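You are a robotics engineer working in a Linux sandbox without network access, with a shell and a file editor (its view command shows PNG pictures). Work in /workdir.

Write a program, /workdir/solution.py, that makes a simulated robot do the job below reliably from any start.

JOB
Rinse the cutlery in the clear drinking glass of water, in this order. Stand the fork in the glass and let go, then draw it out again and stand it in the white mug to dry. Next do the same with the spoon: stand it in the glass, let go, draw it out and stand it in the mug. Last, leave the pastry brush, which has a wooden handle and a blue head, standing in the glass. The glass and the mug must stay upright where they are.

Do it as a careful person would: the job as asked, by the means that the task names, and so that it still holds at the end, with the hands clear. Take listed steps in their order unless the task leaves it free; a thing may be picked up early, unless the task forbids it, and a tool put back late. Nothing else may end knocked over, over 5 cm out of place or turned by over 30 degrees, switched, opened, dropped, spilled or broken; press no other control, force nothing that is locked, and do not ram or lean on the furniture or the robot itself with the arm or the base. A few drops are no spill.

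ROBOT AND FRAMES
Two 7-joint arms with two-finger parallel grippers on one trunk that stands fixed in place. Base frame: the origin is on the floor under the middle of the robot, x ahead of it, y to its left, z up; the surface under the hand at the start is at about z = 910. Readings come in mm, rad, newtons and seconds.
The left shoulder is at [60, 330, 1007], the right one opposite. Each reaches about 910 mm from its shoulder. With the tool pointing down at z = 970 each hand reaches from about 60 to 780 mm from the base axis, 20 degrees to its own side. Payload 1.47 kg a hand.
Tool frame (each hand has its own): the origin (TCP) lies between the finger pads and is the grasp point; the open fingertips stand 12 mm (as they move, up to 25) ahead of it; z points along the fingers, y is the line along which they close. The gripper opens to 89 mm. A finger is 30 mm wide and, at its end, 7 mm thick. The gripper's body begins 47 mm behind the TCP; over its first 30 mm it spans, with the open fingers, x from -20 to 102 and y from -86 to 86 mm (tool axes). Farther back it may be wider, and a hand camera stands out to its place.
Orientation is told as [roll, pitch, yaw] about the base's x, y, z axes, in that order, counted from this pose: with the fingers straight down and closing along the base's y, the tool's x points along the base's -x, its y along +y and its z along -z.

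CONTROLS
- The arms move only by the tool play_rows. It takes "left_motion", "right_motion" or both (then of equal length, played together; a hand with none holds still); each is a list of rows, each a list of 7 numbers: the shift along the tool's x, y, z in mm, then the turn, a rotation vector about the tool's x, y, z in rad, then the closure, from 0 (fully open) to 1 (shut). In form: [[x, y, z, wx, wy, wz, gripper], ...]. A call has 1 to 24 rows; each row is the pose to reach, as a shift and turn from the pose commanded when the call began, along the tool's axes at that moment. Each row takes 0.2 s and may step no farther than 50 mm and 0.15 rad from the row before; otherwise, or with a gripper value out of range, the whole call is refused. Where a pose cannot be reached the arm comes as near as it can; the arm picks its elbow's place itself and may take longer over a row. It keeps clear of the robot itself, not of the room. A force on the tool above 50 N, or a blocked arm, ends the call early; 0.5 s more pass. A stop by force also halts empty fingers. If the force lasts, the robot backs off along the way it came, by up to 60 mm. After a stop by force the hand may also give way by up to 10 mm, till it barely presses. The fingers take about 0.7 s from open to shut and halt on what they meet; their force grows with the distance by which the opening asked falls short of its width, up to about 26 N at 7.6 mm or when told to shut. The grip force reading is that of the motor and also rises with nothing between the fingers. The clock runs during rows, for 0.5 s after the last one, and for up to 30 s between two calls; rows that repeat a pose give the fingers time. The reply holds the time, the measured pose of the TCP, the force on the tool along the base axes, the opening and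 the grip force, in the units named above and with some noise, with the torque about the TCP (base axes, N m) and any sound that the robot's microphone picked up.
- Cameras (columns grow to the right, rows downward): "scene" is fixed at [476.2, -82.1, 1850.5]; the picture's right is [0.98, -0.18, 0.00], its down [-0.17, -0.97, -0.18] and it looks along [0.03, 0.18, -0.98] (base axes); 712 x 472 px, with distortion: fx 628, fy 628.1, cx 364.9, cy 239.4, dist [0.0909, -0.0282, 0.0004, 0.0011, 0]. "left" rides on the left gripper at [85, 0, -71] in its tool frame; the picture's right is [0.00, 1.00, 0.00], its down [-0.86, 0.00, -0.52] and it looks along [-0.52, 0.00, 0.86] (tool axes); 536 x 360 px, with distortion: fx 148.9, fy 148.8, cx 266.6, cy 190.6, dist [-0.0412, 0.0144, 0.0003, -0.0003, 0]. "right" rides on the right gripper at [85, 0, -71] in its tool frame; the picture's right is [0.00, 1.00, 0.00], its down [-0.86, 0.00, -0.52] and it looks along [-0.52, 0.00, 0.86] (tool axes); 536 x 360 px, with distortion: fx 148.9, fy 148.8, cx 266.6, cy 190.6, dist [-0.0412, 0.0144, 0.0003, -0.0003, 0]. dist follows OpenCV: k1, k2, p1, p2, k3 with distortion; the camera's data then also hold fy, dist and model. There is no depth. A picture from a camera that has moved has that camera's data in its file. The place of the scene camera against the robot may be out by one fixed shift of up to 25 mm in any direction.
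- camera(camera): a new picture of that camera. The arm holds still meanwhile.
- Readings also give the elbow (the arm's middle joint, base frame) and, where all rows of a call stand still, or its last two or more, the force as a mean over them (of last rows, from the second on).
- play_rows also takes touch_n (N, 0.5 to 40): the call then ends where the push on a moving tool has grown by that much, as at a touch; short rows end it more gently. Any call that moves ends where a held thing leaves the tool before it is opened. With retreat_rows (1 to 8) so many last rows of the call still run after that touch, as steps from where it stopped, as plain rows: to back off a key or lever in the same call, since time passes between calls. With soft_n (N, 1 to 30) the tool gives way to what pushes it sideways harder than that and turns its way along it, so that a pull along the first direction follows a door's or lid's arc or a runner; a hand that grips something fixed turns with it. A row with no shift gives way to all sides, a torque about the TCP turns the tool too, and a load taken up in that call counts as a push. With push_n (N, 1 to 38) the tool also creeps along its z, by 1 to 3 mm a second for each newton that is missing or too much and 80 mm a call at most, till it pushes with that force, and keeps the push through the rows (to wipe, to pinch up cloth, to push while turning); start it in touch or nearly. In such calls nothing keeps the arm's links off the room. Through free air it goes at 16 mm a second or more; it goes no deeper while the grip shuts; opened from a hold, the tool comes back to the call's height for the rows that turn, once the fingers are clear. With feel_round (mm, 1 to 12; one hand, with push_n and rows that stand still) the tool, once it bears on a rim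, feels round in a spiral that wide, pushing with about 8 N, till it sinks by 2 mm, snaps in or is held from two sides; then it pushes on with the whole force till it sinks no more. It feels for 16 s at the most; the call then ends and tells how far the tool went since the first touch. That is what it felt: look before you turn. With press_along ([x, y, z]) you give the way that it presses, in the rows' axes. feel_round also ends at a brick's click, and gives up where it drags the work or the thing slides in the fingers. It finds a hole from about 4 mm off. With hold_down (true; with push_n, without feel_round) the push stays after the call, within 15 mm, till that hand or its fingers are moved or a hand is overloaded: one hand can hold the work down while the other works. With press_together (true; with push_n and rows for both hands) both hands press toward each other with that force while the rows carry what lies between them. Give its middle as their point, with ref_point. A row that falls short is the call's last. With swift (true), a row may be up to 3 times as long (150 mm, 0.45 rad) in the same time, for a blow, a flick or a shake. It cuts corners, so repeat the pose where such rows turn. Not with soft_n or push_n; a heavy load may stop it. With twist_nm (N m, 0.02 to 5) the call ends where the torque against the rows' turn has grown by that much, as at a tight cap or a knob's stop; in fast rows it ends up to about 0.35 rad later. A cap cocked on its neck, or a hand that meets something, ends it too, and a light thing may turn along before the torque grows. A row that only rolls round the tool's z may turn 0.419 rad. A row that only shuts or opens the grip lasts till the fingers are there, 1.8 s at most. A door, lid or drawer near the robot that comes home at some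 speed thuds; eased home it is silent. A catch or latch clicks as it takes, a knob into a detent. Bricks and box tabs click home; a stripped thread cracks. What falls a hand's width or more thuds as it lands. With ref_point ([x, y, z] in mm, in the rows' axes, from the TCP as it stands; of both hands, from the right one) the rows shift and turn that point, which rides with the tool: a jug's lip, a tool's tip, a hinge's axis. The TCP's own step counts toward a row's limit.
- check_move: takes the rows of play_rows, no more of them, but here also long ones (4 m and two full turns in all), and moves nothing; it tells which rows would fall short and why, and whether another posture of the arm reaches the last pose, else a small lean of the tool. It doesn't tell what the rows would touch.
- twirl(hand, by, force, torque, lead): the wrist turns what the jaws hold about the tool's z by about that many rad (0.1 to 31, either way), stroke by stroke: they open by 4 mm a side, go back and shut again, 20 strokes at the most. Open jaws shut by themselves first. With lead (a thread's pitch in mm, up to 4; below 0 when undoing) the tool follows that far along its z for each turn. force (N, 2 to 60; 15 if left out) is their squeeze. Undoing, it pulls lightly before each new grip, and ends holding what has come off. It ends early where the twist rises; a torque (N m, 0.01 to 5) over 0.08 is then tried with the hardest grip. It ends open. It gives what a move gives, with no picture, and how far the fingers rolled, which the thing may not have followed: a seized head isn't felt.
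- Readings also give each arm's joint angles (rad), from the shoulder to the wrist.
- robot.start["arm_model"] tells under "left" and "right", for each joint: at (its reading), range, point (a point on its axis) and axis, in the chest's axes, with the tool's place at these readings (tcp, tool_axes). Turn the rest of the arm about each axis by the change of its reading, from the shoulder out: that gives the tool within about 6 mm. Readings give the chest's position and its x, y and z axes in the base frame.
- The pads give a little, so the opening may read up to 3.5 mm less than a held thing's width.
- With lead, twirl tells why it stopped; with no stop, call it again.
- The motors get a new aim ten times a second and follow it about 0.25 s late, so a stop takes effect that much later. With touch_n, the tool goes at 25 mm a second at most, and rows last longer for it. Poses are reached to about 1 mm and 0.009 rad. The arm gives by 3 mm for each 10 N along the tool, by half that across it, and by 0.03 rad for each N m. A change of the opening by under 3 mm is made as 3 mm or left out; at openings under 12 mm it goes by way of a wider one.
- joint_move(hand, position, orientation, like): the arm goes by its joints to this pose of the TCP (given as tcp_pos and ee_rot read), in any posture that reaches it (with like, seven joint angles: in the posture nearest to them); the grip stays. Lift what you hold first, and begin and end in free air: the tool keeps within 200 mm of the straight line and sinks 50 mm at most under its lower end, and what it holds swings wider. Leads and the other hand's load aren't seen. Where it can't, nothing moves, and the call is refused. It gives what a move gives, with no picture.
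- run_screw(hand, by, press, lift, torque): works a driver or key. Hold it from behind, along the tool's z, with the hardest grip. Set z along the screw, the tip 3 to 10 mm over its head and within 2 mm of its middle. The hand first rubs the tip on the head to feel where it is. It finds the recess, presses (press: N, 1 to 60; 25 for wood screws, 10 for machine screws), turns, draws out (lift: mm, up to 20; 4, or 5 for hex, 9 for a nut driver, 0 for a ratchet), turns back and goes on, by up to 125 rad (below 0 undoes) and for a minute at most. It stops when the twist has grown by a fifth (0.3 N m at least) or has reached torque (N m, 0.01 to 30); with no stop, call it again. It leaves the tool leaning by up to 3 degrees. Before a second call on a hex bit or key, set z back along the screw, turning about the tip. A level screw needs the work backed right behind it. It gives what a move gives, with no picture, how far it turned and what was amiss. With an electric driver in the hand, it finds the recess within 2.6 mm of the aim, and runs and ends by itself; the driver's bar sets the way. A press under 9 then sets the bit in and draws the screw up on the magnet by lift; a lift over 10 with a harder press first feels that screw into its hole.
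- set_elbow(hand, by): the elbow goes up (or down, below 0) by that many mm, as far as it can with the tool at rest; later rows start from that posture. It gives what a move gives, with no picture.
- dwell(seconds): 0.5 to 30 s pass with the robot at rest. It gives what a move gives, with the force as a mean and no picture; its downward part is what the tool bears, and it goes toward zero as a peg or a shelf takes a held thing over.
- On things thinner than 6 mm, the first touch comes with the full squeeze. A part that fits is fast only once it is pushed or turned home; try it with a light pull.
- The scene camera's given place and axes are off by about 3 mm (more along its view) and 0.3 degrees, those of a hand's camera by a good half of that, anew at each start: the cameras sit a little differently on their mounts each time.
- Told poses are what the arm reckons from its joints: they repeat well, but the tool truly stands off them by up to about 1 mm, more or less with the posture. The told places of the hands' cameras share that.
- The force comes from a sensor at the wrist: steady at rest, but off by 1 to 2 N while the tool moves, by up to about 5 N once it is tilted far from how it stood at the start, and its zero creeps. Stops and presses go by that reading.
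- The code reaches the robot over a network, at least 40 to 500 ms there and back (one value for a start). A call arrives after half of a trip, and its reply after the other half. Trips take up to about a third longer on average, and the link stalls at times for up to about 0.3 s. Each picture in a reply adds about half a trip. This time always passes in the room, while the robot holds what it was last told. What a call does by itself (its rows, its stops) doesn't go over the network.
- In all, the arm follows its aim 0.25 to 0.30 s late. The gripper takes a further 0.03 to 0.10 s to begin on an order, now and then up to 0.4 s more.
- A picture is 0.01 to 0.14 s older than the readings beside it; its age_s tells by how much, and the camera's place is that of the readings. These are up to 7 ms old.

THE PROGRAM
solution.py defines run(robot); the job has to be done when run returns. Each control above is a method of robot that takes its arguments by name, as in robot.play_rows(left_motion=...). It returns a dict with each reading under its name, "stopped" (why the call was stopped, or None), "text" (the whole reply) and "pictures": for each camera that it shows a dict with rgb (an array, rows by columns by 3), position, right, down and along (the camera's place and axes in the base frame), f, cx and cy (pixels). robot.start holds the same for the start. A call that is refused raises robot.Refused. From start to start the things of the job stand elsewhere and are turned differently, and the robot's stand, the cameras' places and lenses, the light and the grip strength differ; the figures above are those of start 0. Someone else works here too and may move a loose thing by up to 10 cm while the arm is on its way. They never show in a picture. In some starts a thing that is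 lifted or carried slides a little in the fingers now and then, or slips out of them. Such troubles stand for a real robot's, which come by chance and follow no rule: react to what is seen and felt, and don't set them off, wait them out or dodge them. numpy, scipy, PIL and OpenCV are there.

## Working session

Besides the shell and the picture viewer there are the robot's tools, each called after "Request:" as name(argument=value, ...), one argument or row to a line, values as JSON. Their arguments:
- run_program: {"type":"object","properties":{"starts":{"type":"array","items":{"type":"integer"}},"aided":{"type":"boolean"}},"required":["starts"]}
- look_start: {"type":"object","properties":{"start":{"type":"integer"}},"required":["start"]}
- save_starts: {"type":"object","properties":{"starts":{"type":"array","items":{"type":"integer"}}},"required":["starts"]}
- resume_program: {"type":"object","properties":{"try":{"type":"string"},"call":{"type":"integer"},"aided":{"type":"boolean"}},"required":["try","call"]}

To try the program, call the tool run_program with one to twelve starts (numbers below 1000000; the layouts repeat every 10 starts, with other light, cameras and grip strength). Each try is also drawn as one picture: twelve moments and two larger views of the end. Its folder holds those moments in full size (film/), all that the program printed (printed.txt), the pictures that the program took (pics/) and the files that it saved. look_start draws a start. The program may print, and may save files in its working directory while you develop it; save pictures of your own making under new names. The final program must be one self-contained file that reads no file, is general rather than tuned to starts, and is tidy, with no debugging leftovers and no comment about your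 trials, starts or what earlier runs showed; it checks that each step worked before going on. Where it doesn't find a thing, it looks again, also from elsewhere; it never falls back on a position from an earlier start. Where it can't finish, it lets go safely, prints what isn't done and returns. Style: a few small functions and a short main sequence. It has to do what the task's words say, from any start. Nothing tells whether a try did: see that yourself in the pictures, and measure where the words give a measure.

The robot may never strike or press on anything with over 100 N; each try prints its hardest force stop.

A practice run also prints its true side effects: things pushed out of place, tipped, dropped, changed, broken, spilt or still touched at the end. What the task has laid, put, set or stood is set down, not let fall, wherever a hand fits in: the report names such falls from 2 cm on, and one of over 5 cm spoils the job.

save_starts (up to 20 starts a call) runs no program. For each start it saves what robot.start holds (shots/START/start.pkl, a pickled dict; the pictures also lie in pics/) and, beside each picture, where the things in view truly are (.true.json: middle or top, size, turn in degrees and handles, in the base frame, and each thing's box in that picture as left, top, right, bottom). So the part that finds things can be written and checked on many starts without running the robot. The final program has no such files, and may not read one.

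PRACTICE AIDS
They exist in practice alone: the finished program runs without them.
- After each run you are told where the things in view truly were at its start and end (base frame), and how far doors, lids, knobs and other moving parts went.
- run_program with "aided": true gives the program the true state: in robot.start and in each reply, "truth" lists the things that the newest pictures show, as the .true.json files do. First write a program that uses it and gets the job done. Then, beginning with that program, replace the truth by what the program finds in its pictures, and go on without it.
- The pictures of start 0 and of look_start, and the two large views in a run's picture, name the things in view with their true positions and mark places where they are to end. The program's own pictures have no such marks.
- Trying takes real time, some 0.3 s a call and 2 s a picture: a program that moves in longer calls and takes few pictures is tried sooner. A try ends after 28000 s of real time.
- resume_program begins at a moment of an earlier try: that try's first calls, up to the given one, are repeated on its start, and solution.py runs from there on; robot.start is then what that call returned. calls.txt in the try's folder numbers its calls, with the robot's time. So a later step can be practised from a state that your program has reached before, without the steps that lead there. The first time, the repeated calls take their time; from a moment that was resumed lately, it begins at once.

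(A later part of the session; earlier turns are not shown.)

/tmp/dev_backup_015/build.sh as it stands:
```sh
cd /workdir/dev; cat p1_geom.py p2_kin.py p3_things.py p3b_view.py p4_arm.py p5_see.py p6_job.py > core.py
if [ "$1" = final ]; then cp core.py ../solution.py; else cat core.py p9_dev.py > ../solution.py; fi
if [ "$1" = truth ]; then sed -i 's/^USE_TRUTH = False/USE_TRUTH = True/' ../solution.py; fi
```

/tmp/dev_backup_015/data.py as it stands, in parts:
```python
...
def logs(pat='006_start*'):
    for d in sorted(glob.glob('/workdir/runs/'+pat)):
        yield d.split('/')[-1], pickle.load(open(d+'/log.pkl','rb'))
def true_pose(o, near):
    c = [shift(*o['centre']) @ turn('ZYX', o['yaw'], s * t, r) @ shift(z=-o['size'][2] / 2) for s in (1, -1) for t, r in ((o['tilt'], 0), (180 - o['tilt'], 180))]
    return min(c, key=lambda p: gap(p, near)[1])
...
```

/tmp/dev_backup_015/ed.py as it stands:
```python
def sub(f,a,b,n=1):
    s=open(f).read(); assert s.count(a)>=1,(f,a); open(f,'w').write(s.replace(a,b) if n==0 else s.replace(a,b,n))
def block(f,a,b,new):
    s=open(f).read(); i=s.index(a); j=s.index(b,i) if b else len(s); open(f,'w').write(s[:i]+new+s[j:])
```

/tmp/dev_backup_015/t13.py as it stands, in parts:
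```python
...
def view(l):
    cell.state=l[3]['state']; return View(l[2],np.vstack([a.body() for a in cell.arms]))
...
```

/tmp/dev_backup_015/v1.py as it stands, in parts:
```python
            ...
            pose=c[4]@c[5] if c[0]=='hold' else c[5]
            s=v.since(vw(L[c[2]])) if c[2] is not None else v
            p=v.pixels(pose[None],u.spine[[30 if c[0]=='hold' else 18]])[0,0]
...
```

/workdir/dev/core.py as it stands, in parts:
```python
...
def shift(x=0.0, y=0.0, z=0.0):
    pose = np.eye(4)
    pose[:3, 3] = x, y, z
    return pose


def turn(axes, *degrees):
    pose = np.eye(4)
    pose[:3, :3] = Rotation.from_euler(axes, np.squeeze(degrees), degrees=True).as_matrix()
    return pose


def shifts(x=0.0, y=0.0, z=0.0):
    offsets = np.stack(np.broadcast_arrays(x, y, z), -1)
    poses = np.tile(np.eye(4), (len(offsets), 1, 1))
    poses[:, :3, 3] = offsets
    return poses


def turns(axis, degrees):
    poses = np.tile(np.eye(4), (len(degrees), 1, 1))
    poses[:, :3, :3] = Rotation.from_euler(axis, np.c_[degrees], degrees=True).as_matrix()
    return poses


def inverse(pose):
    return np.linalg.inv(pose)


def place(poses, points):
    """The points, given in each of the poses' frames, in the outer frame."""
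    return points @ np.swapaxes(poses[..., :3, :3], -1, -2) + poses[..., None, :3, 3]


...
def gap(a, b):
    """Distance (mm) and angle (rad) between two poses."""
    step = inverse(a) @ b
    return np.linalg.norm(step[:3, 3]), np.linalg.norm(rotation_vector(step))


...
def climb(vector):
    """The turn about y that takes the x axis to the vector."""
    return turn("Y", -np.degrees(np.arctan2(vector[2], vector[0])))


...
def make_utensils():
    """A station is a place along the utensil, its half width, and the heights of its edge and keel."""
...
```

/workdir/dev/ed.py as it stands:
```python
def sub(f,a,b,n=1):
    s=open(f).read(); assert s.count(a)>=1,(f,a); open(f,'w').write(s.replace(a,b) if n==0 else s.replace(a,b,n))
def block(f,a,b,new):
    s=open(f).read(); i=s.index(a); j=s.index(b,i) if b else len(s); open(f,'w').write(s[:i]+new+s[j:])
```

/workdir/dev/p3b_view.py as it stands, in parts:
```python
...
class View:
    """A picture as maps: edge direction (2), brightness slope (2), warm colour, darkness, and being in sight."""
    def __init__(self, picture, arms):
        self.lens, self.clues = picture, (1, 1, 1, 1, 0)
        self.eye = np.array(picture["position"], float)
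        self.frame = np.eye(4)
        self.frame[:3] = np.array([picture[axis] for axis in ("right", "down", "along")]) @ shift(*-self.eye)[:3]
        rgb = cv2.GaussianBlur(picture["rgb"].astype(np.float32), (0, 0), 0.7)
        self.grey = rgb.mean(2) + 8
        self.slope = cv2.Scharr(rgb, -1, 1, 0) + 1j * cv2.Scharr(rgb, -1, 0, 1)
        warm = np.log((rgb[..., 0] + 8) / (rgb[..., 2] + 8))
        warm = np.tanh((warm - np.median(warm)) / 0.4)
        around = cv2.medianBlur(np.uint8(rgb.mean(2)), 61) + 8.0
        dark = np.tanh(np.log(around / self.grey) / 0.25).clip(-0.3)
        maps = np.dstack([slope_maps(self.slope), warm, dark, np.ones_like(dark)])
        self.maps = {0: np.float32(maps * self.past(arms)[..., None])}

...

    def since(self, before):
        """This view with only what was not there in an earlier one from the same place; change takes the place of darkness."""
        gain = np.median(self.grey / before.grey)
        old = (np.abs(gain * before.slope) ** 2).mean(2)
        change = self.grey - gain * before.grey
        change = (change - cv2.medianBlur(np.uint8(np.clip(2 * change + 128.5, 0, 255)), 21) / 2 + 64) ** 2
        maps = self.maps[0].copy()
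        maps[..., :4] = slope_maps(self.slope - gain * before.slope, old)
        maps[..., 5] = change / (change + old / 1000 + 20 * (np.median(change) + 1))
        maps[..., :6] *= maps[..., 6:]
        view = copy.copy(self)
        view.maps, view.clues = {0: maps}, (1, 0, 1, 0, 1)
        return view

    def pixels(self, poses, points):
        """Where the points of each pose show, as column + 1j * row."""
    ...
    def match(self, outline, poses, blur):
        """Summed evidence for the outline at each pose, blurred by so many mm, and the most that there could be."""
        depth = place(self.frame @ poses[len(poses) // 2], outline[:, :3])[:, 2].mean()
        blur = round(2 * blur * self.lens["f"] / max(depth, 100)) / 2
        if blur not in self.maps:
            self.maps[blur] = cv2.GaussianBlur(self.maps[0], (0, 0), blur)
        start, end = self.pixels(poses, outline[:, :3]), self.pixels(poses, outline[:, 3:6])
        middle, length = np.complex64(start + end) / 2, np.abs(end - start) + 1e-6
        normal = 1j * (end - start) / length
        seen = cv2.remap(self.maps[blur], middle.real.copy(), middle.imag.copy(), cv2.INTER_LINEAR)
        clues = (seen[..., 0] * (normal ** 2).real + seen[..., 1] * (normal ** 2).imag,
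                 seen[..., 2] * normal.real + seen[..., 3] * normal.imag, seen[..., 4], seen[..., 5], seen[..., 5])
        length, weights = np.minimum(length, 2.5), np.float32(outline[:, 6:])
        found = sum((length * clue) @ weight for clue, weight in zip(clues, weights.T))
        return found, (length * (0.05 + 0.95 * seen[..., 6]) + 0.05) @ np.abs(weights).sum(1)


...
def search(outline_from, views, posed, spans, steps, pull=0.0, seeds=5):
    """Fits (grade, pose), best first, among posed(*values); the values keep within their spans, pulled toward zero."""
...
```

```bash
cd /workdir/runs; grep -v "find glass\|find mug" 016_start67/debug.txt | cut -c1-230 | sed -n 20,125p
```

```text
    go left 97 of 228 [ 374.   76. 1060.] q [ 1.1 -0.8 -0.2  2.8 -1.8  0.8  2. ] calls 4 cpu 0.1
    hold right fork 8 grade [0.4] w 8.9 eye [-105. -163.   89.] change [[7.0, -0.0], [7.0, -0.0]] err [[1.0, 1.0, 1.0], [1.0, -1.0, 1.0]] prior err [[-6.0, 1.0, 1.0], [-6.0, -1.0, 1.0]]
    go left 0 of 3 [ 512.  171. 1085.] q [-0.2  0.2  0.   1.9  1.3  1.8 -2.2] calls 9 cpu 0.3
    take left 11.1 [-3.2 -2.3 -1.7]
stand ['left', 'glass'] call 59 t 107
    go left 53 of 132 [ 705.  242. 1196.] q [ 0.   0.   0.1  1.8  0.8  0.6 -1. ] calls 4 cpu 0.5
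    go right 132 of 228 [ 703.  122. 1051.] q [ 1.1  0.8 -0.7  1.6 -0.  -0.6  0.5] calls 6 cpu 0.3
    hold left fork 10 grade [0.51] w 11.1 eye [ -43. -157.  -33.] change [[4.0, -2.0], [4.0, 1.0]] err [[4.0, 0.0, -1.0], [4.0, -0.0, 1.0]] prior err [[-0.0, 0.0, 1.0], [-0.0, -0.0, 0.0]]
    touch left {'step': 0.8, 'touch': 2.5} left [ 0.7  0.6 22.4] [-1.6 -0.7 -1.5]
    standing fork 14 20 grade 0.31 heading -30 -> -30 err (array([[-0.,  0., -1.]]), -30)
draw_out ['left', 'fork'] call 84 t 147
    go left 1 of 3 [ 681.  263. 1091.] q [ 0.1  0.  -0.1  2.   1.7  0.4 -1.9] calls 3 cpu 0.3
    take left 11.1 [-2.1 -1.4 -2.7]
stand ['left', 'mug'] call 91 t 162
    go left 102 of 132 [ 642.  -61. 1190.] q [ 1.   0.5 -0.2  1.2 -1.   1.2  1.4] calls 9 cpu 0.9
    NO ROUTE right
    NO ROUTE right
  TROUBLE the right arm has no clear way call 100
stand ['left', 'mug'] call 100 t 178
    go left 102 of 132 [ 642.  -61. 1190.] q [ 1.   0.5 -0.2  1.2 -1.   1.2  1.4] calls 3 cpu 0.5
    NO ROUTE right
    SWING FAILED right [ 0.12 -0.24 -0.01  1.94  0.93  0.74 -1.16] [ 0.17 -0.26  0.01  2.09  0.99  0.25 -1.2 ]
    SWING FAILED right [ 0.12 -0.24 -0.01  1.94  0.93  0.74 -1.16] [ 0.18 -0.07 -0.12  1.84  1.12  0.6  -1.28]
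    SWING FAILED right [ 0.12 -0.24 -0.01  1.94  0.93  0.74 -1.16] [ 0.37 -0.05 -0.39  1.82  1.24  0.88 -1.55]
  TROUBLE the right arm has no clear way call 121
stand ['left', 'mug'] call 121 t 214
    go left 102 of 132 [ 642.  -61. 1190.] q [ 1.   0.5 -0.2  1.2 -1.   1.2  1.4] calls 3 cpu 0.5
    go right 167 of 228 [ 650. -220. 1238.] q [-0.2  0.1  0.1  1.6  1.   1.2 -1.4] calls 3 cpu 0.5
    hold left fork 17 grade [0.2] w 11.1 eye [-270. -163.  -23.] change [[0.0, 0.0], [0.0, 0.0]] err [[-0.0, 0.0, -1.0], [-0.0, 0.0, -2.0]] prior err [[-0.0, 0.0, -1.0], [-0.0, 0.0, -2.0]]
  TROUBLE the fork does not show well in the left hand call 130
stand ['left', 'mug'] call 132 t 229
    go left 101 of 132 [ 636.  -39. 1190.] q [ 0.9  0.3 -0.2  1.5 -1.   0.9  1.4] calls 4 cpu 0.5
    go right 155 of 228 [ 601. -182. 1238.] q [ 0.1 -0.2 -0.   1.9  0.9  0.7 -1.2] calls 4 cpu 0.4
    hold left fork 19 grade [0.19] w 11.1 eye [-277. -146.  -33.] change [[0.0, 0.0], [0.0, 0.0]] err [[0.0, 1.0, -2.0], [0.0, -0.0, -1.0]] prior err [[0.0, 1.0, -2.0], [0.0, -0.0, -1.0]]
  TROUBLE the fork does not show well in the left hand call 143
stand ['left', 'mug'] call 143 t 246
    go left 101 of 132 [ 636.  -39. 1190.] q [ 0.9  0.3 -0.2  1.5 -1.   0.9  1.4] calls 3 cpu 0.5
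    go right 155 of 228 [ 601. -182. 1238.] q [ 0.1 -0.2 -0.   1.9  0.9  0.7 -1.2] calls 4 cpu 0.3
    hold left fork 21 grade [0.19] w 11.1 eye [-276. -146.  -34.] change [[0.0, 0.0], [0.0, 0.0]] err [[-0.0, -0.0, -2.0], [-0.0, -0.0, -2.0]] prior err [[-0.0, -0.0, -2.0], [-0.0, -0.0, -2.0]]
  TROUBLE the fork does not show well in the left hand call 153
lay_down ['left'] call 153 t 261
    go right 0 of 2 [ 310. -330. 1190.] q [-0.3 -1.  -0.   2.2  0.3  1.6 -0.8] calls 5 cpu 0.3
    go left 195 of 288 [ 433.   30. 1099.] q [ 0.9 -0.3 -0.   2.2 -0.6  0.9 -2. ] calls 7 cpu 0.7
pick ['', 'fork'] call 169 t 297
    go left 0 of 2 [ 310.  330. 1190.] q [-0.3 -1.  -0.   2.2  0.3  1.6 -0.8] calls 4 cpu 0.0
    go right 1 of 150 [ 505.   30. 1055.] q [ 0.7  0.3  0.   1.4 -0.   1.5  0.7] calls 8 cpu 0.5
    find fork [22] 125 True grade 0.48 rivals [0.45, 0.33] [503.  30.] err (array([-2., -0.]), 0) cpu 0.8
    touch right {'step': 0.8, 'touch': 3} left [-0.5 -0.1  5.3] [0.4 0.8 0.6]
    take right 8.5 [0.1 0.4 1.3]
hand_over ['right', 'left'] call 187 t 333
    go right 100 of 216 [ 481.  -12. 1102.] q [ 0.4 -0.2  0.   2.   0.7  0.9  1.9] calls 3 cpu 0.6
    go left 121 of 228 [ 374.   14. 1060.] q [ 1.2 -0.2  0.1  2.4 -1.3  1.4  2.2] calls 5 cpu 0.1
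    hold right fork 24 grade [0.34, 0.52] w 8.5 eye [ -29.  149. -131.] change [[3.0, 2.0], [4.0, -22.0]] err [[3.0, 0.0, -2.0], [2.0, -2.0, 2.0]] prior err [[-1.0, 0.0, -0.0], [-0.0, -2.0, -21.0]]
    go left 0 of 3 [ 514.  170. 1084.] q [-0.3  0.3  0.1  1.9  1.3  1.9 -2.2] calls 7 cpu 0.3
    take left 11.1 [-2.7 -2.3 -1.6]
stand ['left', 'mug'] call 211 t 375
    NO ROUTE left
    go right 0 of 2 [ 310. -330. 1190.] q [-0.3 -1.  -0.   2.2  0.3  1.6 -0.8] calls 6 cpu 0.3
    go left 124 of 132 [ 661.  -55. 1206.] q [ 0.9  0.5 -0.2  1.1 -0.9  1.2  1.4] calls 16 cpu 0.8
    go right 167 of 228 [ 650. -220. 1238.] q [-0.2  0.1  0.1  1.6  1.   1.2 -1.4] calls 6 cpu 0.4
    hold left fork 26 grade [0.2] w 11.1 eye [-264.  164.   51.] change [[0.0, 0.0], [0.0, 0.0]] err [[3.0, 0.0, -2.0], [3.0, -0.0, -0.0]] prior err [[3.0, 0.0, -2.0], [3.0, -0.0, -0.0]]
  TROUBLE the fork does not show well in the left hand call 236
stand ['left', 'mug'] call 238 t 416
    go left 123 of 132 [ 656.  -36. 1206.] q [ 0.9  0.3 -0.2  1.4 -1.   0.9  1.3] calls 8 cpu 0.5
    go right 155 of 228 [ 601. -182. 1238.] q [ 0.1 -0.2 -0.   1.9  0.9  0.7 -1.2] calls 5 cpu 0.3
    hold left fork 28 grade [0.26] w 11.1 eye [-271.  147.   65.] change [[0.0, 0.0], [0.0, 0.0]] err [[3.0, -1.0, -2.0], [3.0, -1.0, 0.0]] prior err [[3.0, -1.0, -2.0], [3.0, -1.0, 0.0]]
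  TROUBLE the fork does not show well in the left hand call 254
stand ['left', 'mug'] call 254 t 438
    go left 122 of 132 [ 654.  -16. 1206.] q [ 0.8  0.2 -0.1  1.6 -1.   0.7  1.2] calls 3 cpu 0.5
    go right 155 of 228 [ 601. -182. 1238.] q [ 0.1 -0.2 -0.   1.9  0.9  0.7 -1.2] calls 6 cpu 0.4
    hold left fork 30 grade [0.33] w 11.1 eye [-264.  180.   35.] change [[5.0, 2.0], [6.0, 1.0]] err [[8.0, 0.0, -1.0], [8.0, 0.0, 1.0]] prior err [[3.0, 0.0, -3.0], [3.0, 0.0, -0.0]]
    touch left {'step': 0.8, 'touch': 2.5} left [ 0.6  0.2 18.2] [-0.9 -1.2 -1.6]
    standing fork 34 20 grade 0.38 heading -0 -> -6 err (array([[ 3.,  1., -3.]]), 1)
pick ['', 'spoon'] call 278 t 478
    go left 0 of 2 [ 310.  330. 1190.] q [-0.3 -1.  -0.   2.2  0.3  1.6 -0.8] calls 7 cpu 0.3
    go right 1 of 150 [ 364.  104. 1055.] q [ 1.   0.2  0.   1.6 -0.   1.4 -0.4] calls 3 cpu 0.5
    find spoon [36] 125 True grade 0.48 rivals [0.36, 0.35] [368. 104.] err (array([-1., -3.]), -2) cpu 0.6
    touch right {'step': 0.8, 'touch': 3} left [ 0.2 -0.5  5.5] [0.2 0.8 0.6]
    take right 7.8 [0.6 0.8 0.6]
hand_over ['right', 'left'] call 294 t 514
    go right 98 of 216 [ 501.  -20. 1096.] q [0.3 0.  0.1 1.8 0.7 1.3 1.5] calls 3 cpu 0.5
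    go left 121 of 228 [ 373.   12. 1062.] q [ 1.8 -0.2 -0.4  2.4 -1.4  1.5  2.2] calls 6 cpu 0.1
    hold right spoon 38 grade [0.48] w 7.8 eye [ -81. -163.  110.] change [[0.0, -0.0], [1.0, -4.0]] err [[1.0, 3.0, -5.0], [0.0, -6.0, 3.0]] prior err [[1.0, 3.0, -4.0], [-1.0, -6.0, 7.0]]
    go left 0 of 3 [ 467.  172. 1089.] q [-0.1 -0.2 -0.1  2.4  1.4  1.5 -2.2] calls 8 cpu 0.3
    take left 11.8 [-3.3 -2.  -2.2]
stand ['left', 'glass'] call 320 t 559
    go left 54 of 132 [ 701.  228. 1194.] q [-0.4  0.   0.5  1.8  0.5  0.4 -0.6] calls 6 cpu 0.5
    go right 135 of 228 [ 665.  105. 1072.] q [ 1.2  0.7 -0.8  1.8 -0.  -0.7  0.5] calls 9 cpu 0.4
    hold left spoon 40 grade [0.55] w 11.8 eye [ -82. -174.  -81.] change [[4.0, 1.0], [4.0, 0.0]] err [[4.0, 1.0, -2.0], [3.0, -2.0, 1.0]] prior err [[-0.0, 1.0, -3.0], [-0.0, -2.0, 0.0]]
    touch left {'step': 0.8, 'touch': 2.5} left [-0.2 -0.3 22.2] [-1.2 -0.5 -1.3]
    standing spoon 44 20 grade 0.17 heading -20 -> -18 err (array([[ 0., -0.,  1.]]), -20)
  TROUBLE the spoon does not show in the glass call 350
seek ['', 'spoon'] call 350 t 609
    go right 0 of 2 [ 310. -330. 1190.] q [-0.3 -1.  -0.   2.2  0.3  1.6 -0.8] calls 11 cpu 0.3
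    go left 10 of 20 [ 613.  302. 1037.] q [ 0.2 -0.1 -0.3  2.3  2.   0.6 -2.3] calls 10 cpu 0.3
    go left 0 of 2 [ 310.  330. 1190.] q [-0.3 -1.  -0.   2.2  0.3  1.6 -0.8] calls 3 cpu 0.0
    go right 10 of 20 [ 613.   75. 1037.] q [ 1.4  0.6 -1.   2.1 -0.2 -0.6  0.6] calls 15 cpu 0.5
  TROUBLE the glass is not where it was call 391
seek ['', 'glass'] call 391 t 675
    go right 0 of 2 [ 310. -330. 1190.] q [-0.3 -1.  -0.   2.2  0.3  1.6 -0.8] calls 10 cpu 0.3
seek ['', 'spoon'] call 402 t 692
    go left 8 of 20 [ 589.  242. 1037.] q [ 1.1 -0.  -1.1  2.7 -0.3 -0.8  0.1] calls 6 cpu 0.4
    go left 0 of 2 [ 310.  330. 1190.] q [-0.3 -1.  -0.   2.2  0.3  1.6 -0.8] calls 6 cpu 0.3
    go right 12 of 20 [ 647.   22. 1037.] q [ 0.4  0.3  0.2  1.8  2.3  0.3 -2.5] calls 7 cpu 0.3
    standing spoon 49 180 grade 0.27 heading -20 -> -19 err (array([[1., 1., 2.]]), -20)
    go right 1 of 2 [ 310. -330. 1190.] q [-0.3 -0.9 -0.   2.2  0.4  1.6 -1.1] calls 7 cpu 0.3
```

```bash
cd /workdir/runs; grep -B7 -A3 "elsewhere\|blocked\|no clear" 016_start66/debug.txt | cut -c1-200; for s in 60 61 64 65 68 69; do echo == $s; grep -B1 "TROUBLE" 016_start$s/debug.txt | grep -v "^--" | cut -c1-230; done
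```

```text
hand_over ['right', 'left'] call 41 t 76
    go right 98 of 216 [ 499.  -12. 1102.] q [ 0.3  0.1  0.1  1.8  0.7  1.3 -1.6] calls 3 cpu 0.6
    go left 121 of 228 [ 372.   14. 1060.] q [ 1.8 -0.2 -0.4  2.4 -1.4  1.5  2.2] calls 6 cpu 0.1
    hold right fork 10 grade [0.5] w 8.1 eye [ -78. -164.  106.] change [[1.0, -1.0], [1.0, 1.0]] err [[2.0, -1.0, -1.0], [2.0, -1.0, 1.0]] prior err [[1.0, -1.0, 0.0], [1.0, -1.0, 0.0]]
    SWING FAILED left [ 1.2  -0.89 -0.61  2.67 -0.32  2.17  1.06] [ 1.42 -0.82 -0.54  2.7  -0.38  2.2   1.37]
    SWING FAILED left [ 1.18 -0.73 -0.49  2.59 -0.19  2.17  1.04] [ 1.42 -0.82 -0.54  2.7  -0.38  2.2   1.37]
    SWING FAILED left [ 1.08 -0.86 -0.5   2.71 -0.2   2.23  0.68] [ 1.42 -0.82 -0.54  2.7  -0.38  2.2   1.37]
  TROUBLE the left arm has no clear way call 60
hand_over ['right', 'left'] call 60 t 101
    go right 98 of 216 [ 499.  -12. 1102.] q [ 0.3  0.1  0.1  1.8  0.7  1.3 -1.6] calls 1 cpu 0.2
    go left 121 of 228 [ 372.   14. 1060.] q [ 1.8 -0.2 -0.4  2.4 -1.4  1.5  2.2] calls 3 cpu 0.1
--
    go right 154 of 228 [ 515. -267. 1181.] q [-0.  -0.6 -0.1  2.4  1.4  0.9 -1.7] calls 2 cpu 0.1
    hold left fork 21 grade [0.64] w 11.2 eye [-222. -221. -104.] change [[8.0, -1.0], [8.0, 2.0]] err [[7.0, -1.0, -3.0], [7.0, -1.0, 0.0]] prior err [[-1.0, -1.0, -2.0], [-1.0, -1.0, -2.0]]
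    find mug [21] 125 True grade 0.77 rivals [0.12] [711. -85.] err [-2. -3.] cpu 0.1
    refind mug [0.77, 0.65] moved 7 err [-3.  1.]
    touch left {'step': 0.8, 'touch': 2.5} left [ 0.5 -0.6 18.4] [ 0.3 -0.2  1.1]
    find mug [23] 125 True grade 0.65 rivals [0.22] [648. -12.] err [-65.  70.] cpu 0.1
    refind mug [0.65, -0.01] moved 93 err [-64.  71.]
  TROUBLE the mug stands elsewhere call 137
stand ['left', 'mug'] call 138 t 236
    go left 59 of 132 [ 545.  -71. 1208.] q [ 1.1  0.5 -0.1  1.1 -0.9  1.6  1.5] calls 3 cpu 0.5
    go right 166 of 228 [ 514. -244. 1181.] q [-0.2 -0.4 -0.1  2.3  1.3  1.2 -1.8] calls 4 cpu 0.3
    hold left fork 26 grade [0.51] w 11.2 eye [-229. -156. -156.] change [[2.0, 0.0], [2.0, -3.0]] err [[9.0, -1.0, -3.0], [9.0, -0.0, -3.0]] prior err [[8.0, -1.0, -3.0], [7.0, -0.0, 0.0]]
    find mug [26] 125 True grade 0.80 rivals [0.16] [710. -82.] err [-3.  0.] cpu 0.1
    refind mug [0.8, 0.76] moved 93 err [-2.  1.]
  TROUBLE the mug stands elsewhere call 149
stand ['left', 'mug'] call 151 t 254
    go left 56 of 132 [ 591.  -81. 1209.] q [ 0.9  0.2 -0.1  1.5 -0.9  0.9  1.2] calls 3 cpu 0.5
    go right 155 of 228 [ 545. -247. 1238.] q [-0.1 -0.4 -0.   2.1  1.   0.9 -1.3] calls 1 cpu 0.1
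== 60
    hold left spoon 35 grade [0.43] w 11.9 eye [-163. -214.  -89.] change [[36.0, 7.0], [36.0, 9.0]] err [[34.0, 1.0, 4.0], [34.0, 0.0, 2.0]] prior err [[-2.0, 2.0, -2.0], [-2.0, 1.0, -6.0]]
  TROUBLE the spoon has slid in the left hand call 213
    hold left spoon 37 grade [0.39] w 11.9 eye [ -51. -186.  -41.] change [[-32.0, -7.0], [-32.0, -2.0]] err [[3.0, 1.0, -2.0], [2.0, -0.0, 2.0]] prior err [[34.0, 1.0, 5.0], [34.0, -0.0, 5.0]]
  TROUBLE the spoon has slid in the left hand call 222
== 61
    take right 0.0 [0.2 0.1 0.5]
  TROUBLE the right hand missed the fork call 27
    take right 16.8 [-0.5 -2.3 11.4]
  TROUBLE the pastry brush slipped out call 243
== 64
    find fork [7] 125 False grade 0.51 rivals [0.69, 0.69, 0.69, 0.69]  err  cpu 1.0
  TROUBLE the fork is not where it was call 34
    hold right pastry brush 47 grade [0.41] w 21.6 eye [-194.   76.   -6.] change [[-9.0, -0.0], [-20.0, 62.0]] err [[-8.0, 1.0, 2.0], [-19.0, -3.0, 64.0]] prior err [[1.0, 1.0, 2.0], [1.0, -2.0, 2.0]]
  TROUBLE the pastry brush has slid in the right hand call 279
    hold right pastry brush 49 grade [0.41] w 21.6 eye [-203.  -29.  -83.] change [[17.0, 12.0], [-2.0, -70.0]] err [[3.0, 0.0, 17.0], [2.0, -1.0, -3.0]] prior err [[-9.0, 1.0, -0.0], [-20.0, -2.0, 64.0]]
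  TROUBLE the pastry brush has slid in the right hand call 288
== 65
    hold left fork 17 grade [0.47] w 11.7 eye [-133. -182. -141.] change [[26.0, -5.0], [26.0, -31.0]] err [[1.0, -0.0, -3.0], [1.0, -1.0, -3.0]] prior err [[-25.0, -0.0, -2.0], [-29.0, -1.0, 23.0]]
  TROUBLE the fork has slid in the left hand call 119
    standing spoon 34 20 grade 0.23 heading -60 -> -70 err (array([[-2., -2., -2.]]), -61)
  TROUBLE the spoon does not show in the glass call 213
    find glass [36] 125 False grade 0.34 rivals []  err  cpu 0.1
  TROUBLE the glass is not where it was call 234
== 68
    take right 8.4 [0.1 0.3 1.7]
  TROUBLE the spoon slipped out call 148
== 69
    hold left fork 16 grade [0.28] w 11.2 eye [-281. -128.  -45.] change [[0.0, 0.0], [0.0, 0.0]] err [[-1.0, 1.0, 0.0], [-1.0, 1.0, 1.0]] prior err [[-1.0, 1.0, 0.0], [-1.0, 1.0, 1.0]]
  TROUBLE the fork does not show well in the left hand call 107
    hold left spoon 35 grade [0.39] w 12.0 eye [-114. -197.  -38.] change [[38.0, 5.0], [38.0, 12.0]] err [[37.0, 2.0, 4.0], [37.0, 2.0, 9.0]] prior err [[-1.0, 2.0, -0.0], [-1.0, 2.0, -3.0]]
  TROUBLE the spoon has slid in the left hand call 219
    hold left spoon 37 grade [0.48] w 12.0 eye [ -63. -144.  -83.] change [[-38.0, -5.0], [-38.0, -4.0]] err [[1.0, 2.0, -2.0], [0.0, 2.0, 4.0]] prior err [[39.0, 2.0, 4.0], [38.0, 2.0, 9.0]]
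  TROUBLE the spoon has slid in the left hand call 231
```

```bash
cd /workdir/dev; grep -B6 -A3 "stopped in" ../runs/016_start66/debug.txt | cut -c1-200; tail -8 ../runs/016_start66/debug.txt | cut -c1-200; sed -i 's/v.since(vw(L\[c\[2\]\])) if c\[2\] is not None else v/v.since(vw(L[c[2]])) if c[2] is not None else v/' v1.py; python3 v1.py 016 60:35 69:35 64:47,49 62:20 67:44,17 65:34 68:41
```

```text
    find glass [60] 125 True grade 0.77 rivals [0.33] [815. 138.] err [-3. -1.] cpu 0.1
    refind glass [0.77, 0.81] moved 2 err [-1. -0.]
    find glass [62] 125 True grade 0.76 rivals [0.36] [815. 138.] err [-3. -1.] cpu 0.1
    refind glass [0.76, 0.66] moved 0 err [-1. -0.]
    standing pastry brush 62 20 grade 0.60 heading -30 -> -34 err (array([[ 0., -1.,  4.]]), -30)
    go right 0 of 2 [ 310. -330. 1190.] q [-0.3 -1.  -0.   2.2  0.3  1.5 -0.8] calls 7 cpu 0.3
    go left 0 of 2 [ 310.  330. 1190.] q [-0.3 -1.  -0.   2.2  0.3  1.5 -0.8] calls 4 cpu 0.0
END calls 352 cpu 44
```

View /tmp/s.png

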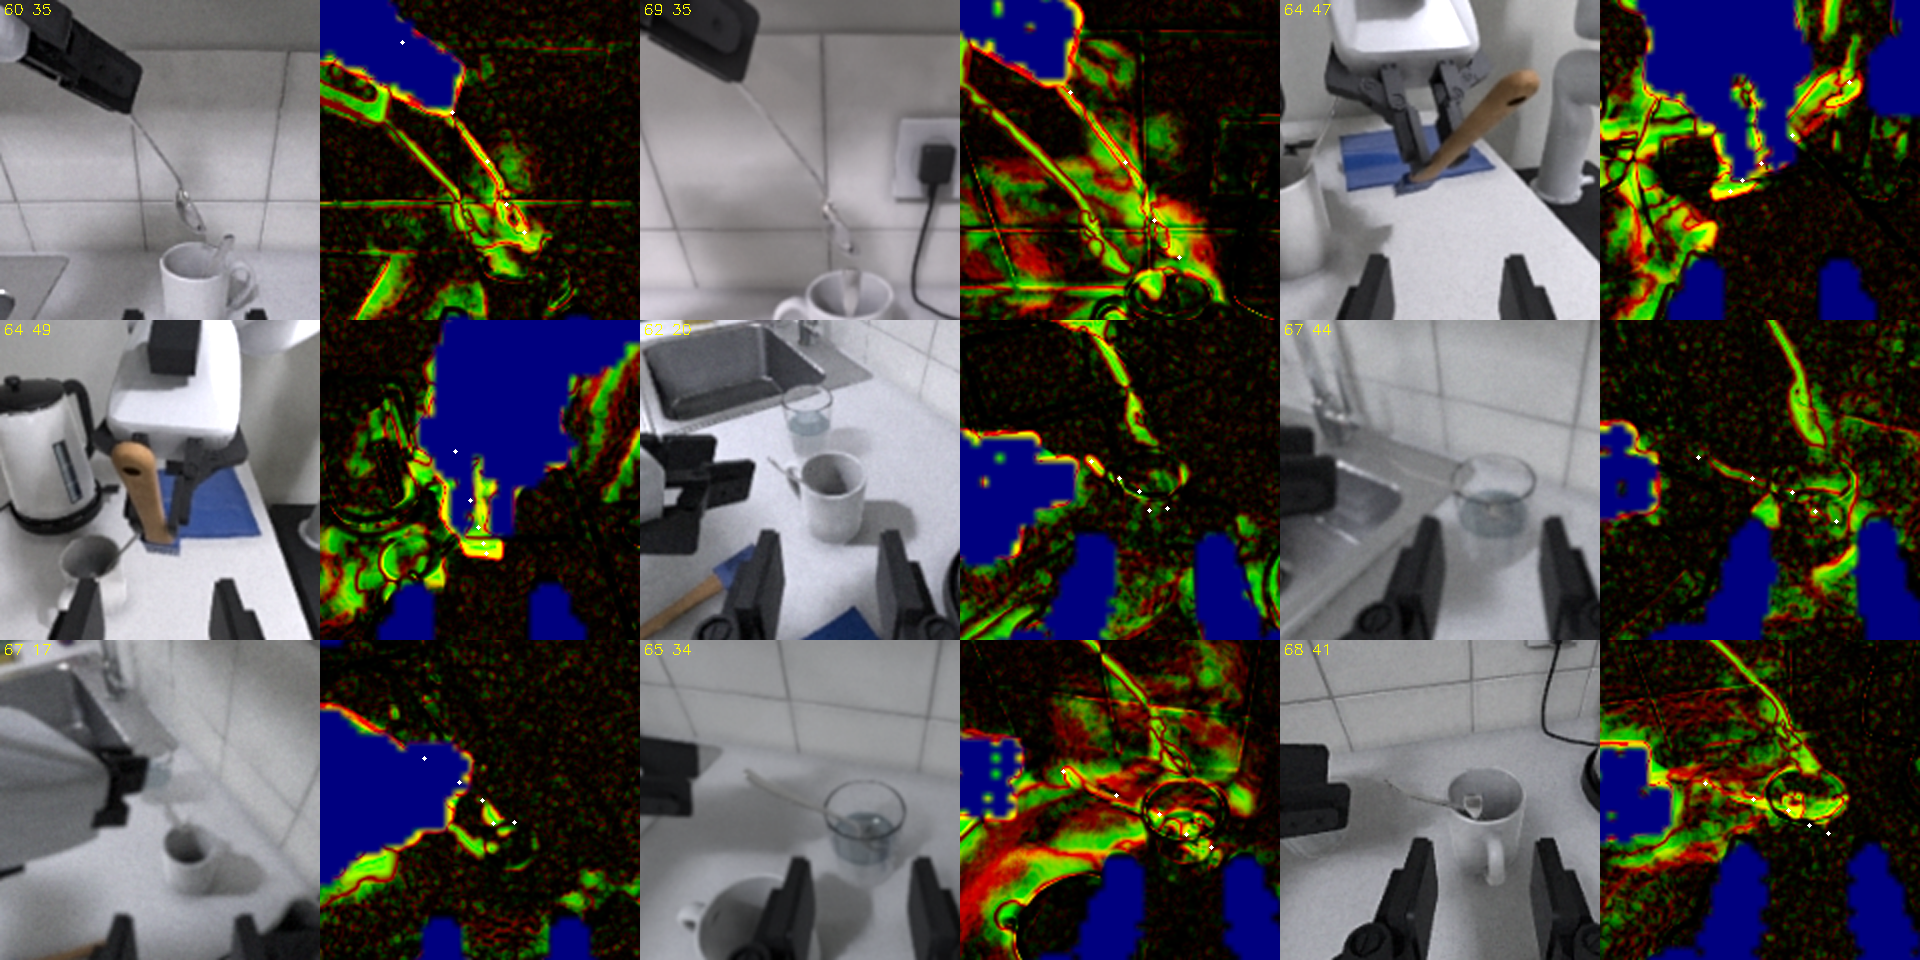

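```bash
cd /workdir/dev; grep -B4 "hold right pastry" ../runs/016_start64/debug.txt | cut -c1-150; python3 - <<'EOF'
from ed import *
sub('p3b_view.py','self.lens, self.clues = picture, (1, 1, 1, 1, 0)','self.lens, self.clues, self.unseen = picture, (1, 1, 1, 1, 0), 0.25')
sub('p3b_view.py','''    def since(self, before):
        """This view with only what was not there in an earlier one from the same place; change takes the place of darkness."""''','''    def since(self, before, pose=np.eye(4)):
        """What this view shows that another from the same place does not, in a pose's frame; change replaces darkness."""''')
sub('p3b_view.py','view.maps, view.clues = {0: maps}, (1, 0, 1, 0, 1)','''view.maps, view.clues, view.unseen = {0: maps}, (1, 0, 1, 0, 1), 0.05
        view.frame, view.eye = self.frame @ pose, place(inverse(pose), self.eye[None])[0]''')
sub('p3b_view.py','(0.05 + 0.95 * seen[..., 6])','np.maximum(seen[..., 6], self.unseen)')
EOF
sh build.sh; cat > t25.py <<'EOF'
from data import *
import sys,multiprocessing as mp
cv2.setNumThreads(1)
def vw(l): return View(l['picture'],l['arms'])
def slim(s,u,H):
    s.slope=s.grey=None; s.lens={k:v for k,v in s.lens.items() if k!='rgb'}
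    p=s.pixels(H[None],u.spine)[0].mean(); x0,y0=int(np.clip(p.real-130,0,536-260)),int(np.clip(p.imag-130,0,100))
    s.maps={0:s.maps[0][y0:y0+260,x0:x0+260].astype(np.float16)}; s.lens['cx']-=x0; s.lens['cy']-=y0; return s
S=[]
for pat in sys.argv[1].split(','):
  for name,L in logs(pat):
    for n,l in enumerate(L):
        for c in l['calls']:
            if c[0]=='hold' and c[1] in l['fresh']:
                T=true_pose(l['truth'][c[1]],c[4]@c[5]); H=inverse(c[4])@T; b=L[c[2]]
                if abs(H[1,1])<.95 or gap(H,c[5])[1]>.9: continue
                k=slice(11,39) if c[3]=='left' else slice(50,78); A,B=l['arms'][k,:3],b['arms'][k,:3]
                R=Rotation.align_vectors(B-B.mean(0),A-A.mean(0))[0].as_matrix(); X=np.eye(4); X[:3,:3]=R; X[:3,3]=B.mean(0)-R@A.mean(0)
                u={u.name:u for u in make_utensils()}[c[1]]; v1,v0=vw(l),vw(b)
                hold=shift(H[0, 3], 0, H[2, 3]) @ climb(H[:3,0])@turn("X", 0 if H[1, 1] > 0 else 180)
                S.append((name[-2:],n,c[1],[slim(v1.since(v0,c[4]),u,H),slim(v0.since(v1,X@c[4]),u,H)],c[3],hold,H))
def fit(u,views,hold,pull):
    pads=climb(hold[:3,0])
    def posed(along, across, swivel):
        return pads @ shifts(along, 0, across) @ turns("Y", swivel) @ inverse(pads) @ hold
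    return search(u.outline, views, posed, (65, 24, 60), (5, 4, 2), pull=pull)[0]
base=dict(N=2,PULL=0.06,BEY=6,SP=3,UN=.05)
def one(a):
    i,var,d=a; V={**base,**var}; name,n,un,vs,side,hold,H=S[i]; u={u.name:u for u in make_utensils()}[un]
    u.marks[u.marks[:,10]<0,10]=-V['BEY']; u.marks[u.marks[:,10]>0,10]=V['SP']
    vs=[copy.copy(s) for s in vs[:V['N']]]
    for s in vs: s.maps={0:np.float32(s.maps[0])}; s.unseen=V['UN']
    sg=(1,-1)[i%2]; ends=u.spine[[5,-1]]; g,P=fit(u,vs,turn('Y',sg*d[0])@hold@shift(d[1]*(1,1,-1,-1)[i%4]),V['PULL']); e=(place(P,ends)-place(H,ends))@H[:3,:3]
    eye=place(inverse(H),vs[0].eye[None])[0]
    return np.r_[g,e[1,0],e[:,2],eye/np.linalg.norm(eye),np.linalg.norm(eye)]
print(len(S))
with mp.Pool(2) as pool:
  for var in eval(sys.argv[2]):
   print(var)
   for d in((1,2),(20,25)):
    R=np.array(pool.map(one,[(i,var,d) for i in range(len(S))]))
    for side in('right','left'):
        k=np.array([s[4]==side for s in S])&(abs(R[:,4])<.85); E=np.abs(R[k,1:4])
        print('  ',d,side,k.sum(),'bias',R[k,1].mean().round(1),'med',np.median(E,0).round(1),'p90',np.quantile(E,.9,0).round(1),'max',E.max(0).round(0),'bad',((E[:,0]>15)|(E[:,1:].max(1)>9)).sum(),'grade',np.quantile(R[k,0],[0,.1,.5]),flush=True)
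    if len(sys.argv)>3:
        for s,r in zip(S,R):
            if abs(r[1])>15 or np.abs(r[2:4]).max()>9 or r[0]<.28: print('      ',*s[:3],s[4],'%.2f'%r[0],r[1:4].round(0),r[4:7].round(1),r[7].round(0))
EOF
export OMP_NUM_THREADS=1; time python3 t25.py '016*,014_start4[134578]' '[dict(N=1),dict(N=2)]' v
```

```text
    take right 21.6 [-1.5 -1.5  4.2]
hand_over ['right', 'left'] call 267 t 491
    go right 26 of 216 [ 450.  -17. 1098.] q [ 0.4 -0.1  0.   1.9  0.7  1.2  1.6] calls 3 cpu 0.6
    go left 24 of 228 [ 470.  166. 1034.] q [-0.2  0.2  0.   2.1  1.2  1.8 -2.4] calls 5 cpu 0.1
    hold right pastry brush 47 grade [0.41] w 21.6 eye [-194.   76.   -6.] change [[-9.0, -0.0], [-20.0, 62.0]] err [[-8.0, 1.0, 2.0], [-19.0, -3.0, 6
  TROUBLE the pastry brush has slid in the right hand call 279
hand_over ['right', 'left'] call 279 t 509
    go right 118 of 216 [ 480.  -18. 1190.] q [ 0.4 -0.3 -0.   2.   1.1  1.   1.7] calls 3 cpu 0.5
    go left 37 of 228 [ 492.  170. 1197.] q [-0.2 -0.1  0.   2.   1.2  1.7 -1.9] calls 2 cpu 0.1
    hold right pastry brush 49 grade [0.41] w 21.6 eye [-203.  -29.  -83.] change [[17.0, 12.0], [-2.0, -70.0]] err [[3.0, 0.0, 17.0], [2.0, -1.0, -3.
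  TROUBLE the pastry brush has slid in the right hand call 288
hand_over ['right', 'left'] call 288 t 521
    go right 29 of 216 [ 429.  -20. 1085.] q [-0.  -0.4  0.4  2.3  1.1  1.   1.6] calls 2 cpu 0.2
    go left 36 of 228 [ 441.  166. 1035.] q [-0.1 -0.  -0.1  2.4  1.3  1.7 -2.4] calls 2 cpu 0.1
    hold right pastry brush 51 grade [0.48] w 21.6 eye [-196.  -32.  -85.] change [[7.0, -5.0], [7.0, 2.0]] err [[10.0, 1.0, 11.0], [10.0, -1.0, -1.0]
151
{'N': 1}
   (1, 2) right 40 bias 2.1 med [2.6 2.4 1.6] p90 [5.3 5.9 5.6] max [8. 8. 9.] bad 0 grade [0.33 0.39 0.46]
   (1, 2) left 96 bias 4.0 med [3.9 2.1 1.8] p90 [13.7  4.7  4.9] max [37. 44. 71.] bad 10 grade [0.21 0.39 0.54]
       60 35 spoon left 0.44 [34.  4.  2.] [-0.5 -0.8 -0.3] 264.0
       61 48 pastry brush left 0.49 [-14. -44.  71.] [-0.3 -0.9  0.2] 175.0
       63 27 spoon left 0.43 [-0. -1. -9.] [-0.5 -0.8  0.4] 275.0
       64 32 spoon left 0.46 [ -4. -30.  25.] [-0.2 -0.9 -0.3] 165.0
       64 47 pastry brush right 0.42 [-25.  -1.  59.] [-0.9  0.4 -0.2] 211.0
       65 30 spoon left 0.43 [16. -2.  2.] [-0.4 -0.9  0.2] 217.0
       67 17 fork left 0.21 [ 6.  1. -4.] [-0.9 -0.5 -0.1] 316.0
       67 19 fork left 0.18 [10.  1. -3.] [-0.9 -0.5 -0.1] 314.0
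       67 21 fork left 0.19 [ 5.  0. -3.] [-0.9 -0.5 -0.1] 315.0
       67 26 fork left 0.21 [-23.  29.  52.] [-0.8  0.5  0.2] 313.0
       67 28 fork left 0.27 [ 6.  2. -1.] [-0.9  0.5  0.2] 312.0
       69 16 fork left 0.28 [-6. -4. 15.] [-0.9 -0.4 -0.1] 312.0
       69 35 spoon left 0.39 [37.  4.  9.] [-0.4 -0.9 -0.2] 212.0
       43 33 spoon left 0.29 [-19. -28.  58.] [-0.5 -0.9  0. ] 275.0
       44 36 spoon right 0.27 [-72. -49.  90.] [-0.9 -0.3  0. ] 215.0
       44 38 spoon right 0.29 [-62. -34. 102.] [-0.9 -0.3  0. ] 215.0
       44 40 spoon right 0.31 [ -5.  -0. -15.] [-0.9  0.3  0. ] 216.0
       47 64 pastry brush left 0.66 [19.  2.  2.] [-0.8 -0.6 -0. ] 250.0
       48 35 spoon left 0.51 [29.  0.  0.] [-0.5 -0.9  0.1] 218.0
   (20, 25) right 40 bias 0.1 med [3.1 2.6 1.6] p90 [6.6 6.5 6. ] max [71. 35. 32.] bad 2 grade [0.3  0.35 0.43]
   (20, 25) left 96 bias 3.5 med [4.4 2.3 1.7] p90 [20.9  6.2  6.8] max [135.  45. 147.] bad 19 grade [0.23 0.35 0.5 ]
       60 35 spoon left 0.44 [33.  4.  2.] [-0.5 -0.8 -0.3] 264.0
       61 48 pastry brush left 0.24 [ -8. -30.  58.] [-0.3 -0.9  0.2] 175.0
       62 16 fork left 0.40 [-12.  -9.   5.] [-0.7 -0.6 -0.4] 255.0
       64 32 spoon left 0.43 [ -0. -27.  24.] [-0.2 -0.9 -0.3] 165.0
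       64 47 pastry brush right 0.37 [-25.   2.  12.] [-0.9  0.4 -0.2] 211.0
       64 49 pastry brush right 0.42 [-6. 18. -4.] [-1.  -0.1 -0.2] 217.0
       65 30 spoon left 0.41 [16. -3.  3.] [-0.4 -0.9  0.2] 217.0
       66 58 pastry brush left 0.58 [25.  0. -3.] [-0.5 -0.8  0.3] 157.0
       67 17 fork left 0.24 [-11. -41. -39.] [-0.9 -0.5 -0.1] 316.0
       67 19 fork left 0.16 [16.  3. -3.] [-0.9 -0.5 -0.1] 314.0
       67 21 fork left 0.15 [ 4. 13. -8.] [-0.9 -0.5 -0.1] 315.0
       67 26 fork left 0.23 [-21.  31.  50.] [-0.8  0.5  0.2] 313.0
       67 28 fork left 0.24 [ 7.  3. -1.] [-0.9  0.5  0.2] 312.0
       69 16 fork left 0.30 [-122.  -31.   49.] [-0.9 -0.4 -0.1] 312.0
       69 35 spoon left 0.38 [37.  4.  9.] [-0.4 -0.9 -0.2] 212.0
       43 10 fork left 0.42 [-15. -42. -39.] [-0.6 -0.8 -0. ] 270.0
       43 33 spoon left 0.29 [-27. -45. -57.] [-0.5 -0.9  0. ] 275.0
       43 57 pastry brush left 0.71 [15. -3. -2.] [-0.6 -0.8 -0.1] 264.0
       43 74 pastry brush left 0.67 [21. -2. -0.] [-0.8 -0.6 -0.1] 239.0
       43 77 pastry brush left 0.70 [18. -2. -1.] [-0.7 -0.7  0. ] 238.0
       44 9 fork left 0.30 [-135.   35. -147.] [-0.4 -0.9 -0. ] 165.0
       44 36 spoon right 0.24 [-27. -37.   2.] [-0.9 -0.3  0. ] 215.0
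       44 38 spoon right 0.30 [-61. -34. 102.] [-0.9 -0.3  0. ] 215.0
       44 40 spoon right 0.29 [ -5.  -0. -15.] [-0.9  0.3  0. ] 216.0
       45 43 spoon left 0.43 [36.  2.  9.] [-0.4 -0.9  0. ] 216.0
       47 38 spoon left 0.46 [15.  2.  2.] [-0.5 -0.9 -0.1] 206.0
       47 64 pastry brush left 0.65 [24.  3.  3.] [-0.8 -0.6 -0. ] 250.0
       47 67 pastry brush left 0.55 [23.  4.  2.] [-0.7 -0.7  0. ] 231.0
       48 8 fork right 0.31 [-71. -35.  22.] [-0.7 -0.6  0.2] 212.0
       48 26 spoon right 0.32 [ -4.   1. -32.] [-0.7 -0.6  0.2] 215.0
       48 35 spoon left 0.52 [28.  0.  0.] [-0.5 -0.9  0.1] 218.0
{'N': 2}
   (1, 2) right 40 bias 2.7 med [2.8 2.  1.9] p90 [5.7 5.8 4.7] max [8. 8. 7.] bad 0 grade [0.31 0.35 0.42]
   (1, 2) left 96 bias 3.3 med [3.2 1.9 1.5] p90 [7.8 4.5 3.9] max [24. 44. 70.] bad 6 grade [0.25 0.42 0.52]
       61 48 pastry brush left 0.44 [-15. -44.  70.] [-0.3 -0.9  0.2] 175.0
       64 32 spoon left 0.33 [-12. -24.  39.] [-0.2 -0.9 -0.3] 165.0
       67 19 fork left 0.26 [9. 1. 0.] [-0.9 -0.5 -0.1] 314.0
       67 21 fork left 0.26 [ 6.  0. -1.] [-0.9 -0.5 -0.1] 315.0
       67 26 fork left 0.27 [ 2.  8. -4.] [-0.8  0.5  0.2] 313.0
       67 28 fork left 0.28 [ 9.  2. -2.] [-0.9  0.5  0.2] 312.0
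       68 10 fork left 0.25 [7. 0. 4.] [-0.5 -0.8  0.4] 164.0
       69 16 fork left 0.27 [-78.  -7.  56.] [-0.9 -0.4 -0.1] 312.0
       43 26 spoon right 0.27 [-4. -0. -1.] [-0.9 -0.5  0.1] 213.0
       43 74 pastry brush left 0.66 [17. -1. -1.] [-0.8 -0.6 -0.1] 239.0
       44 36 spoon right 0.23 [-86. -83.  67.] [-0.9 -0.3  0. ] 215.0
       44 38 spoon right 0.25 [-82. -89.  60.] [-0.9 -0.3  0. ] 215.0
       44 40 spoon right 0.20 [-4. -1. -5.] [-0.9  0.3  0. ] 216.0
       47 38 spoon left 0.47 [15.  2.  2.] [-0.5 -0.9 -0.1] 206.0
       47 64 pastry brush left 0.62 [19.  3.  2.] [-0.8 -0.6 -0. ] 250.0
       47 67 pastry brush left 0.55 [24.  4.  2.] [-0.7 -0.7  0. ] 231.0
   (20, 25) right 40 bias 2.8 med [3.1 2.  1.8] p90 [6.7 5.9 4.5] max [9. 8. 7.] bad 0 grade [0.27 0.31 0.38]
   (20, 25) left 96 bias 4.6 med [3.7 2.4 1.4] p90 [13.1  5.   3.8] max [33. 29. 67.] bad 11 grade [0.22 0.38 0.48]
       60 35 spoon left 0.39 [33.  4.  3.] [-0.5 -0.8 -0.3] 264.0
       61 48 pastry brush left 0.25 [-10. -29.  67.] [-0.3 -0.9  0.2] 175.0
       64 32 spoon left 0.33 [-12. -24.  39.] [-0.2 -0.9 -0.3] 165.0
       64 49 pastry brush right 0.37 [ -1. -10.  -2.] [-1.  -0.1 -0.2] 217.0
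       64 51 pastry brush right 0.39 [ 13. -12.   4.] [-0.9 -0.1 -0.3] 205.0
       67 17 fork left 0.26 [ 8. -1.  0.] [-0.9 -0.5 -0.1] 316.0
       67 19 fork left 0.24 [18.  2.  0.] [-0.9 -0.5 -0.1] 314.0
       67 21 fork left 0.22 [ 6.  1. -1.] [-0.9 -0.5 -0.1] 315.0
       67 26 fork left 0.25 [ 1.  8. -4.] [-0.8  0.5  0.2] 313.0
       67 28 fork left 0.26 [ 5.  6. -4.] [-0.9  0.5  0.2] 312.0
       67 30 fork left 0.30 [17.  3. -4.] [-0.8  0.6  0.1] 315.0
       68 10 fork left 0.22 [14.  1.  6.] [-0.5 -0.8  0.4] 164.0
       68 37 spoon left 0.45 [20.  2.  1.] [-0.6 -0.8 -0.1] 201.0
       69 16 fork left 0.28 [-118.  -29.   50.] [-0.9 -0.4 -0.1] 312.0
       43 26 spoon right 0.25 [ -5.  -2. -13.] [-0.9 -0.5  0.1] 213.0
       43 74 pastry brush left 0.65 [25. -2. -0.] [-0.8 -0.6 -0.1] 239.0
       43 77 pastry brush left 0.69 [17. -1. -1.] [-0.7 -0.7  0. ] 238.0
       44 36 spoon right 0.20 [-43.  -2. -13.] [-0.9 -0.3  0. ] 215.0
       44 38 spoon right 0.24 [-81. -86.  63.] [-0.9 -0.3  0. ] 215.0
       44 40 spoon right 0.19 [-37.  -2. -15.] [-0.9  0.3  0. ] 216.0
       47 38 spoon left 0.45 [15.  2.  1.] [-0.5 -0.9 -0.1] 206.0
       47 64 pastry brush left 0.62 [23.  3.  2.] [-0.8 -0.6 -0. ] 250.0
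       47 67 pastry brush left 0.54 [24.  5.  1.] [-0.7 -0.7  0. ] 231.0
       48 26 spoon right 0.27 [ 6.  1. -1.] [-0.7 -0.6  0.2] 215.0
       48 35 spoon left 0.47 [28.  0.  1.] [-0.5 -0.9  0.1] 218.0
real	1m59.596s
user	3m29.437s
sys	0m0.964s
```

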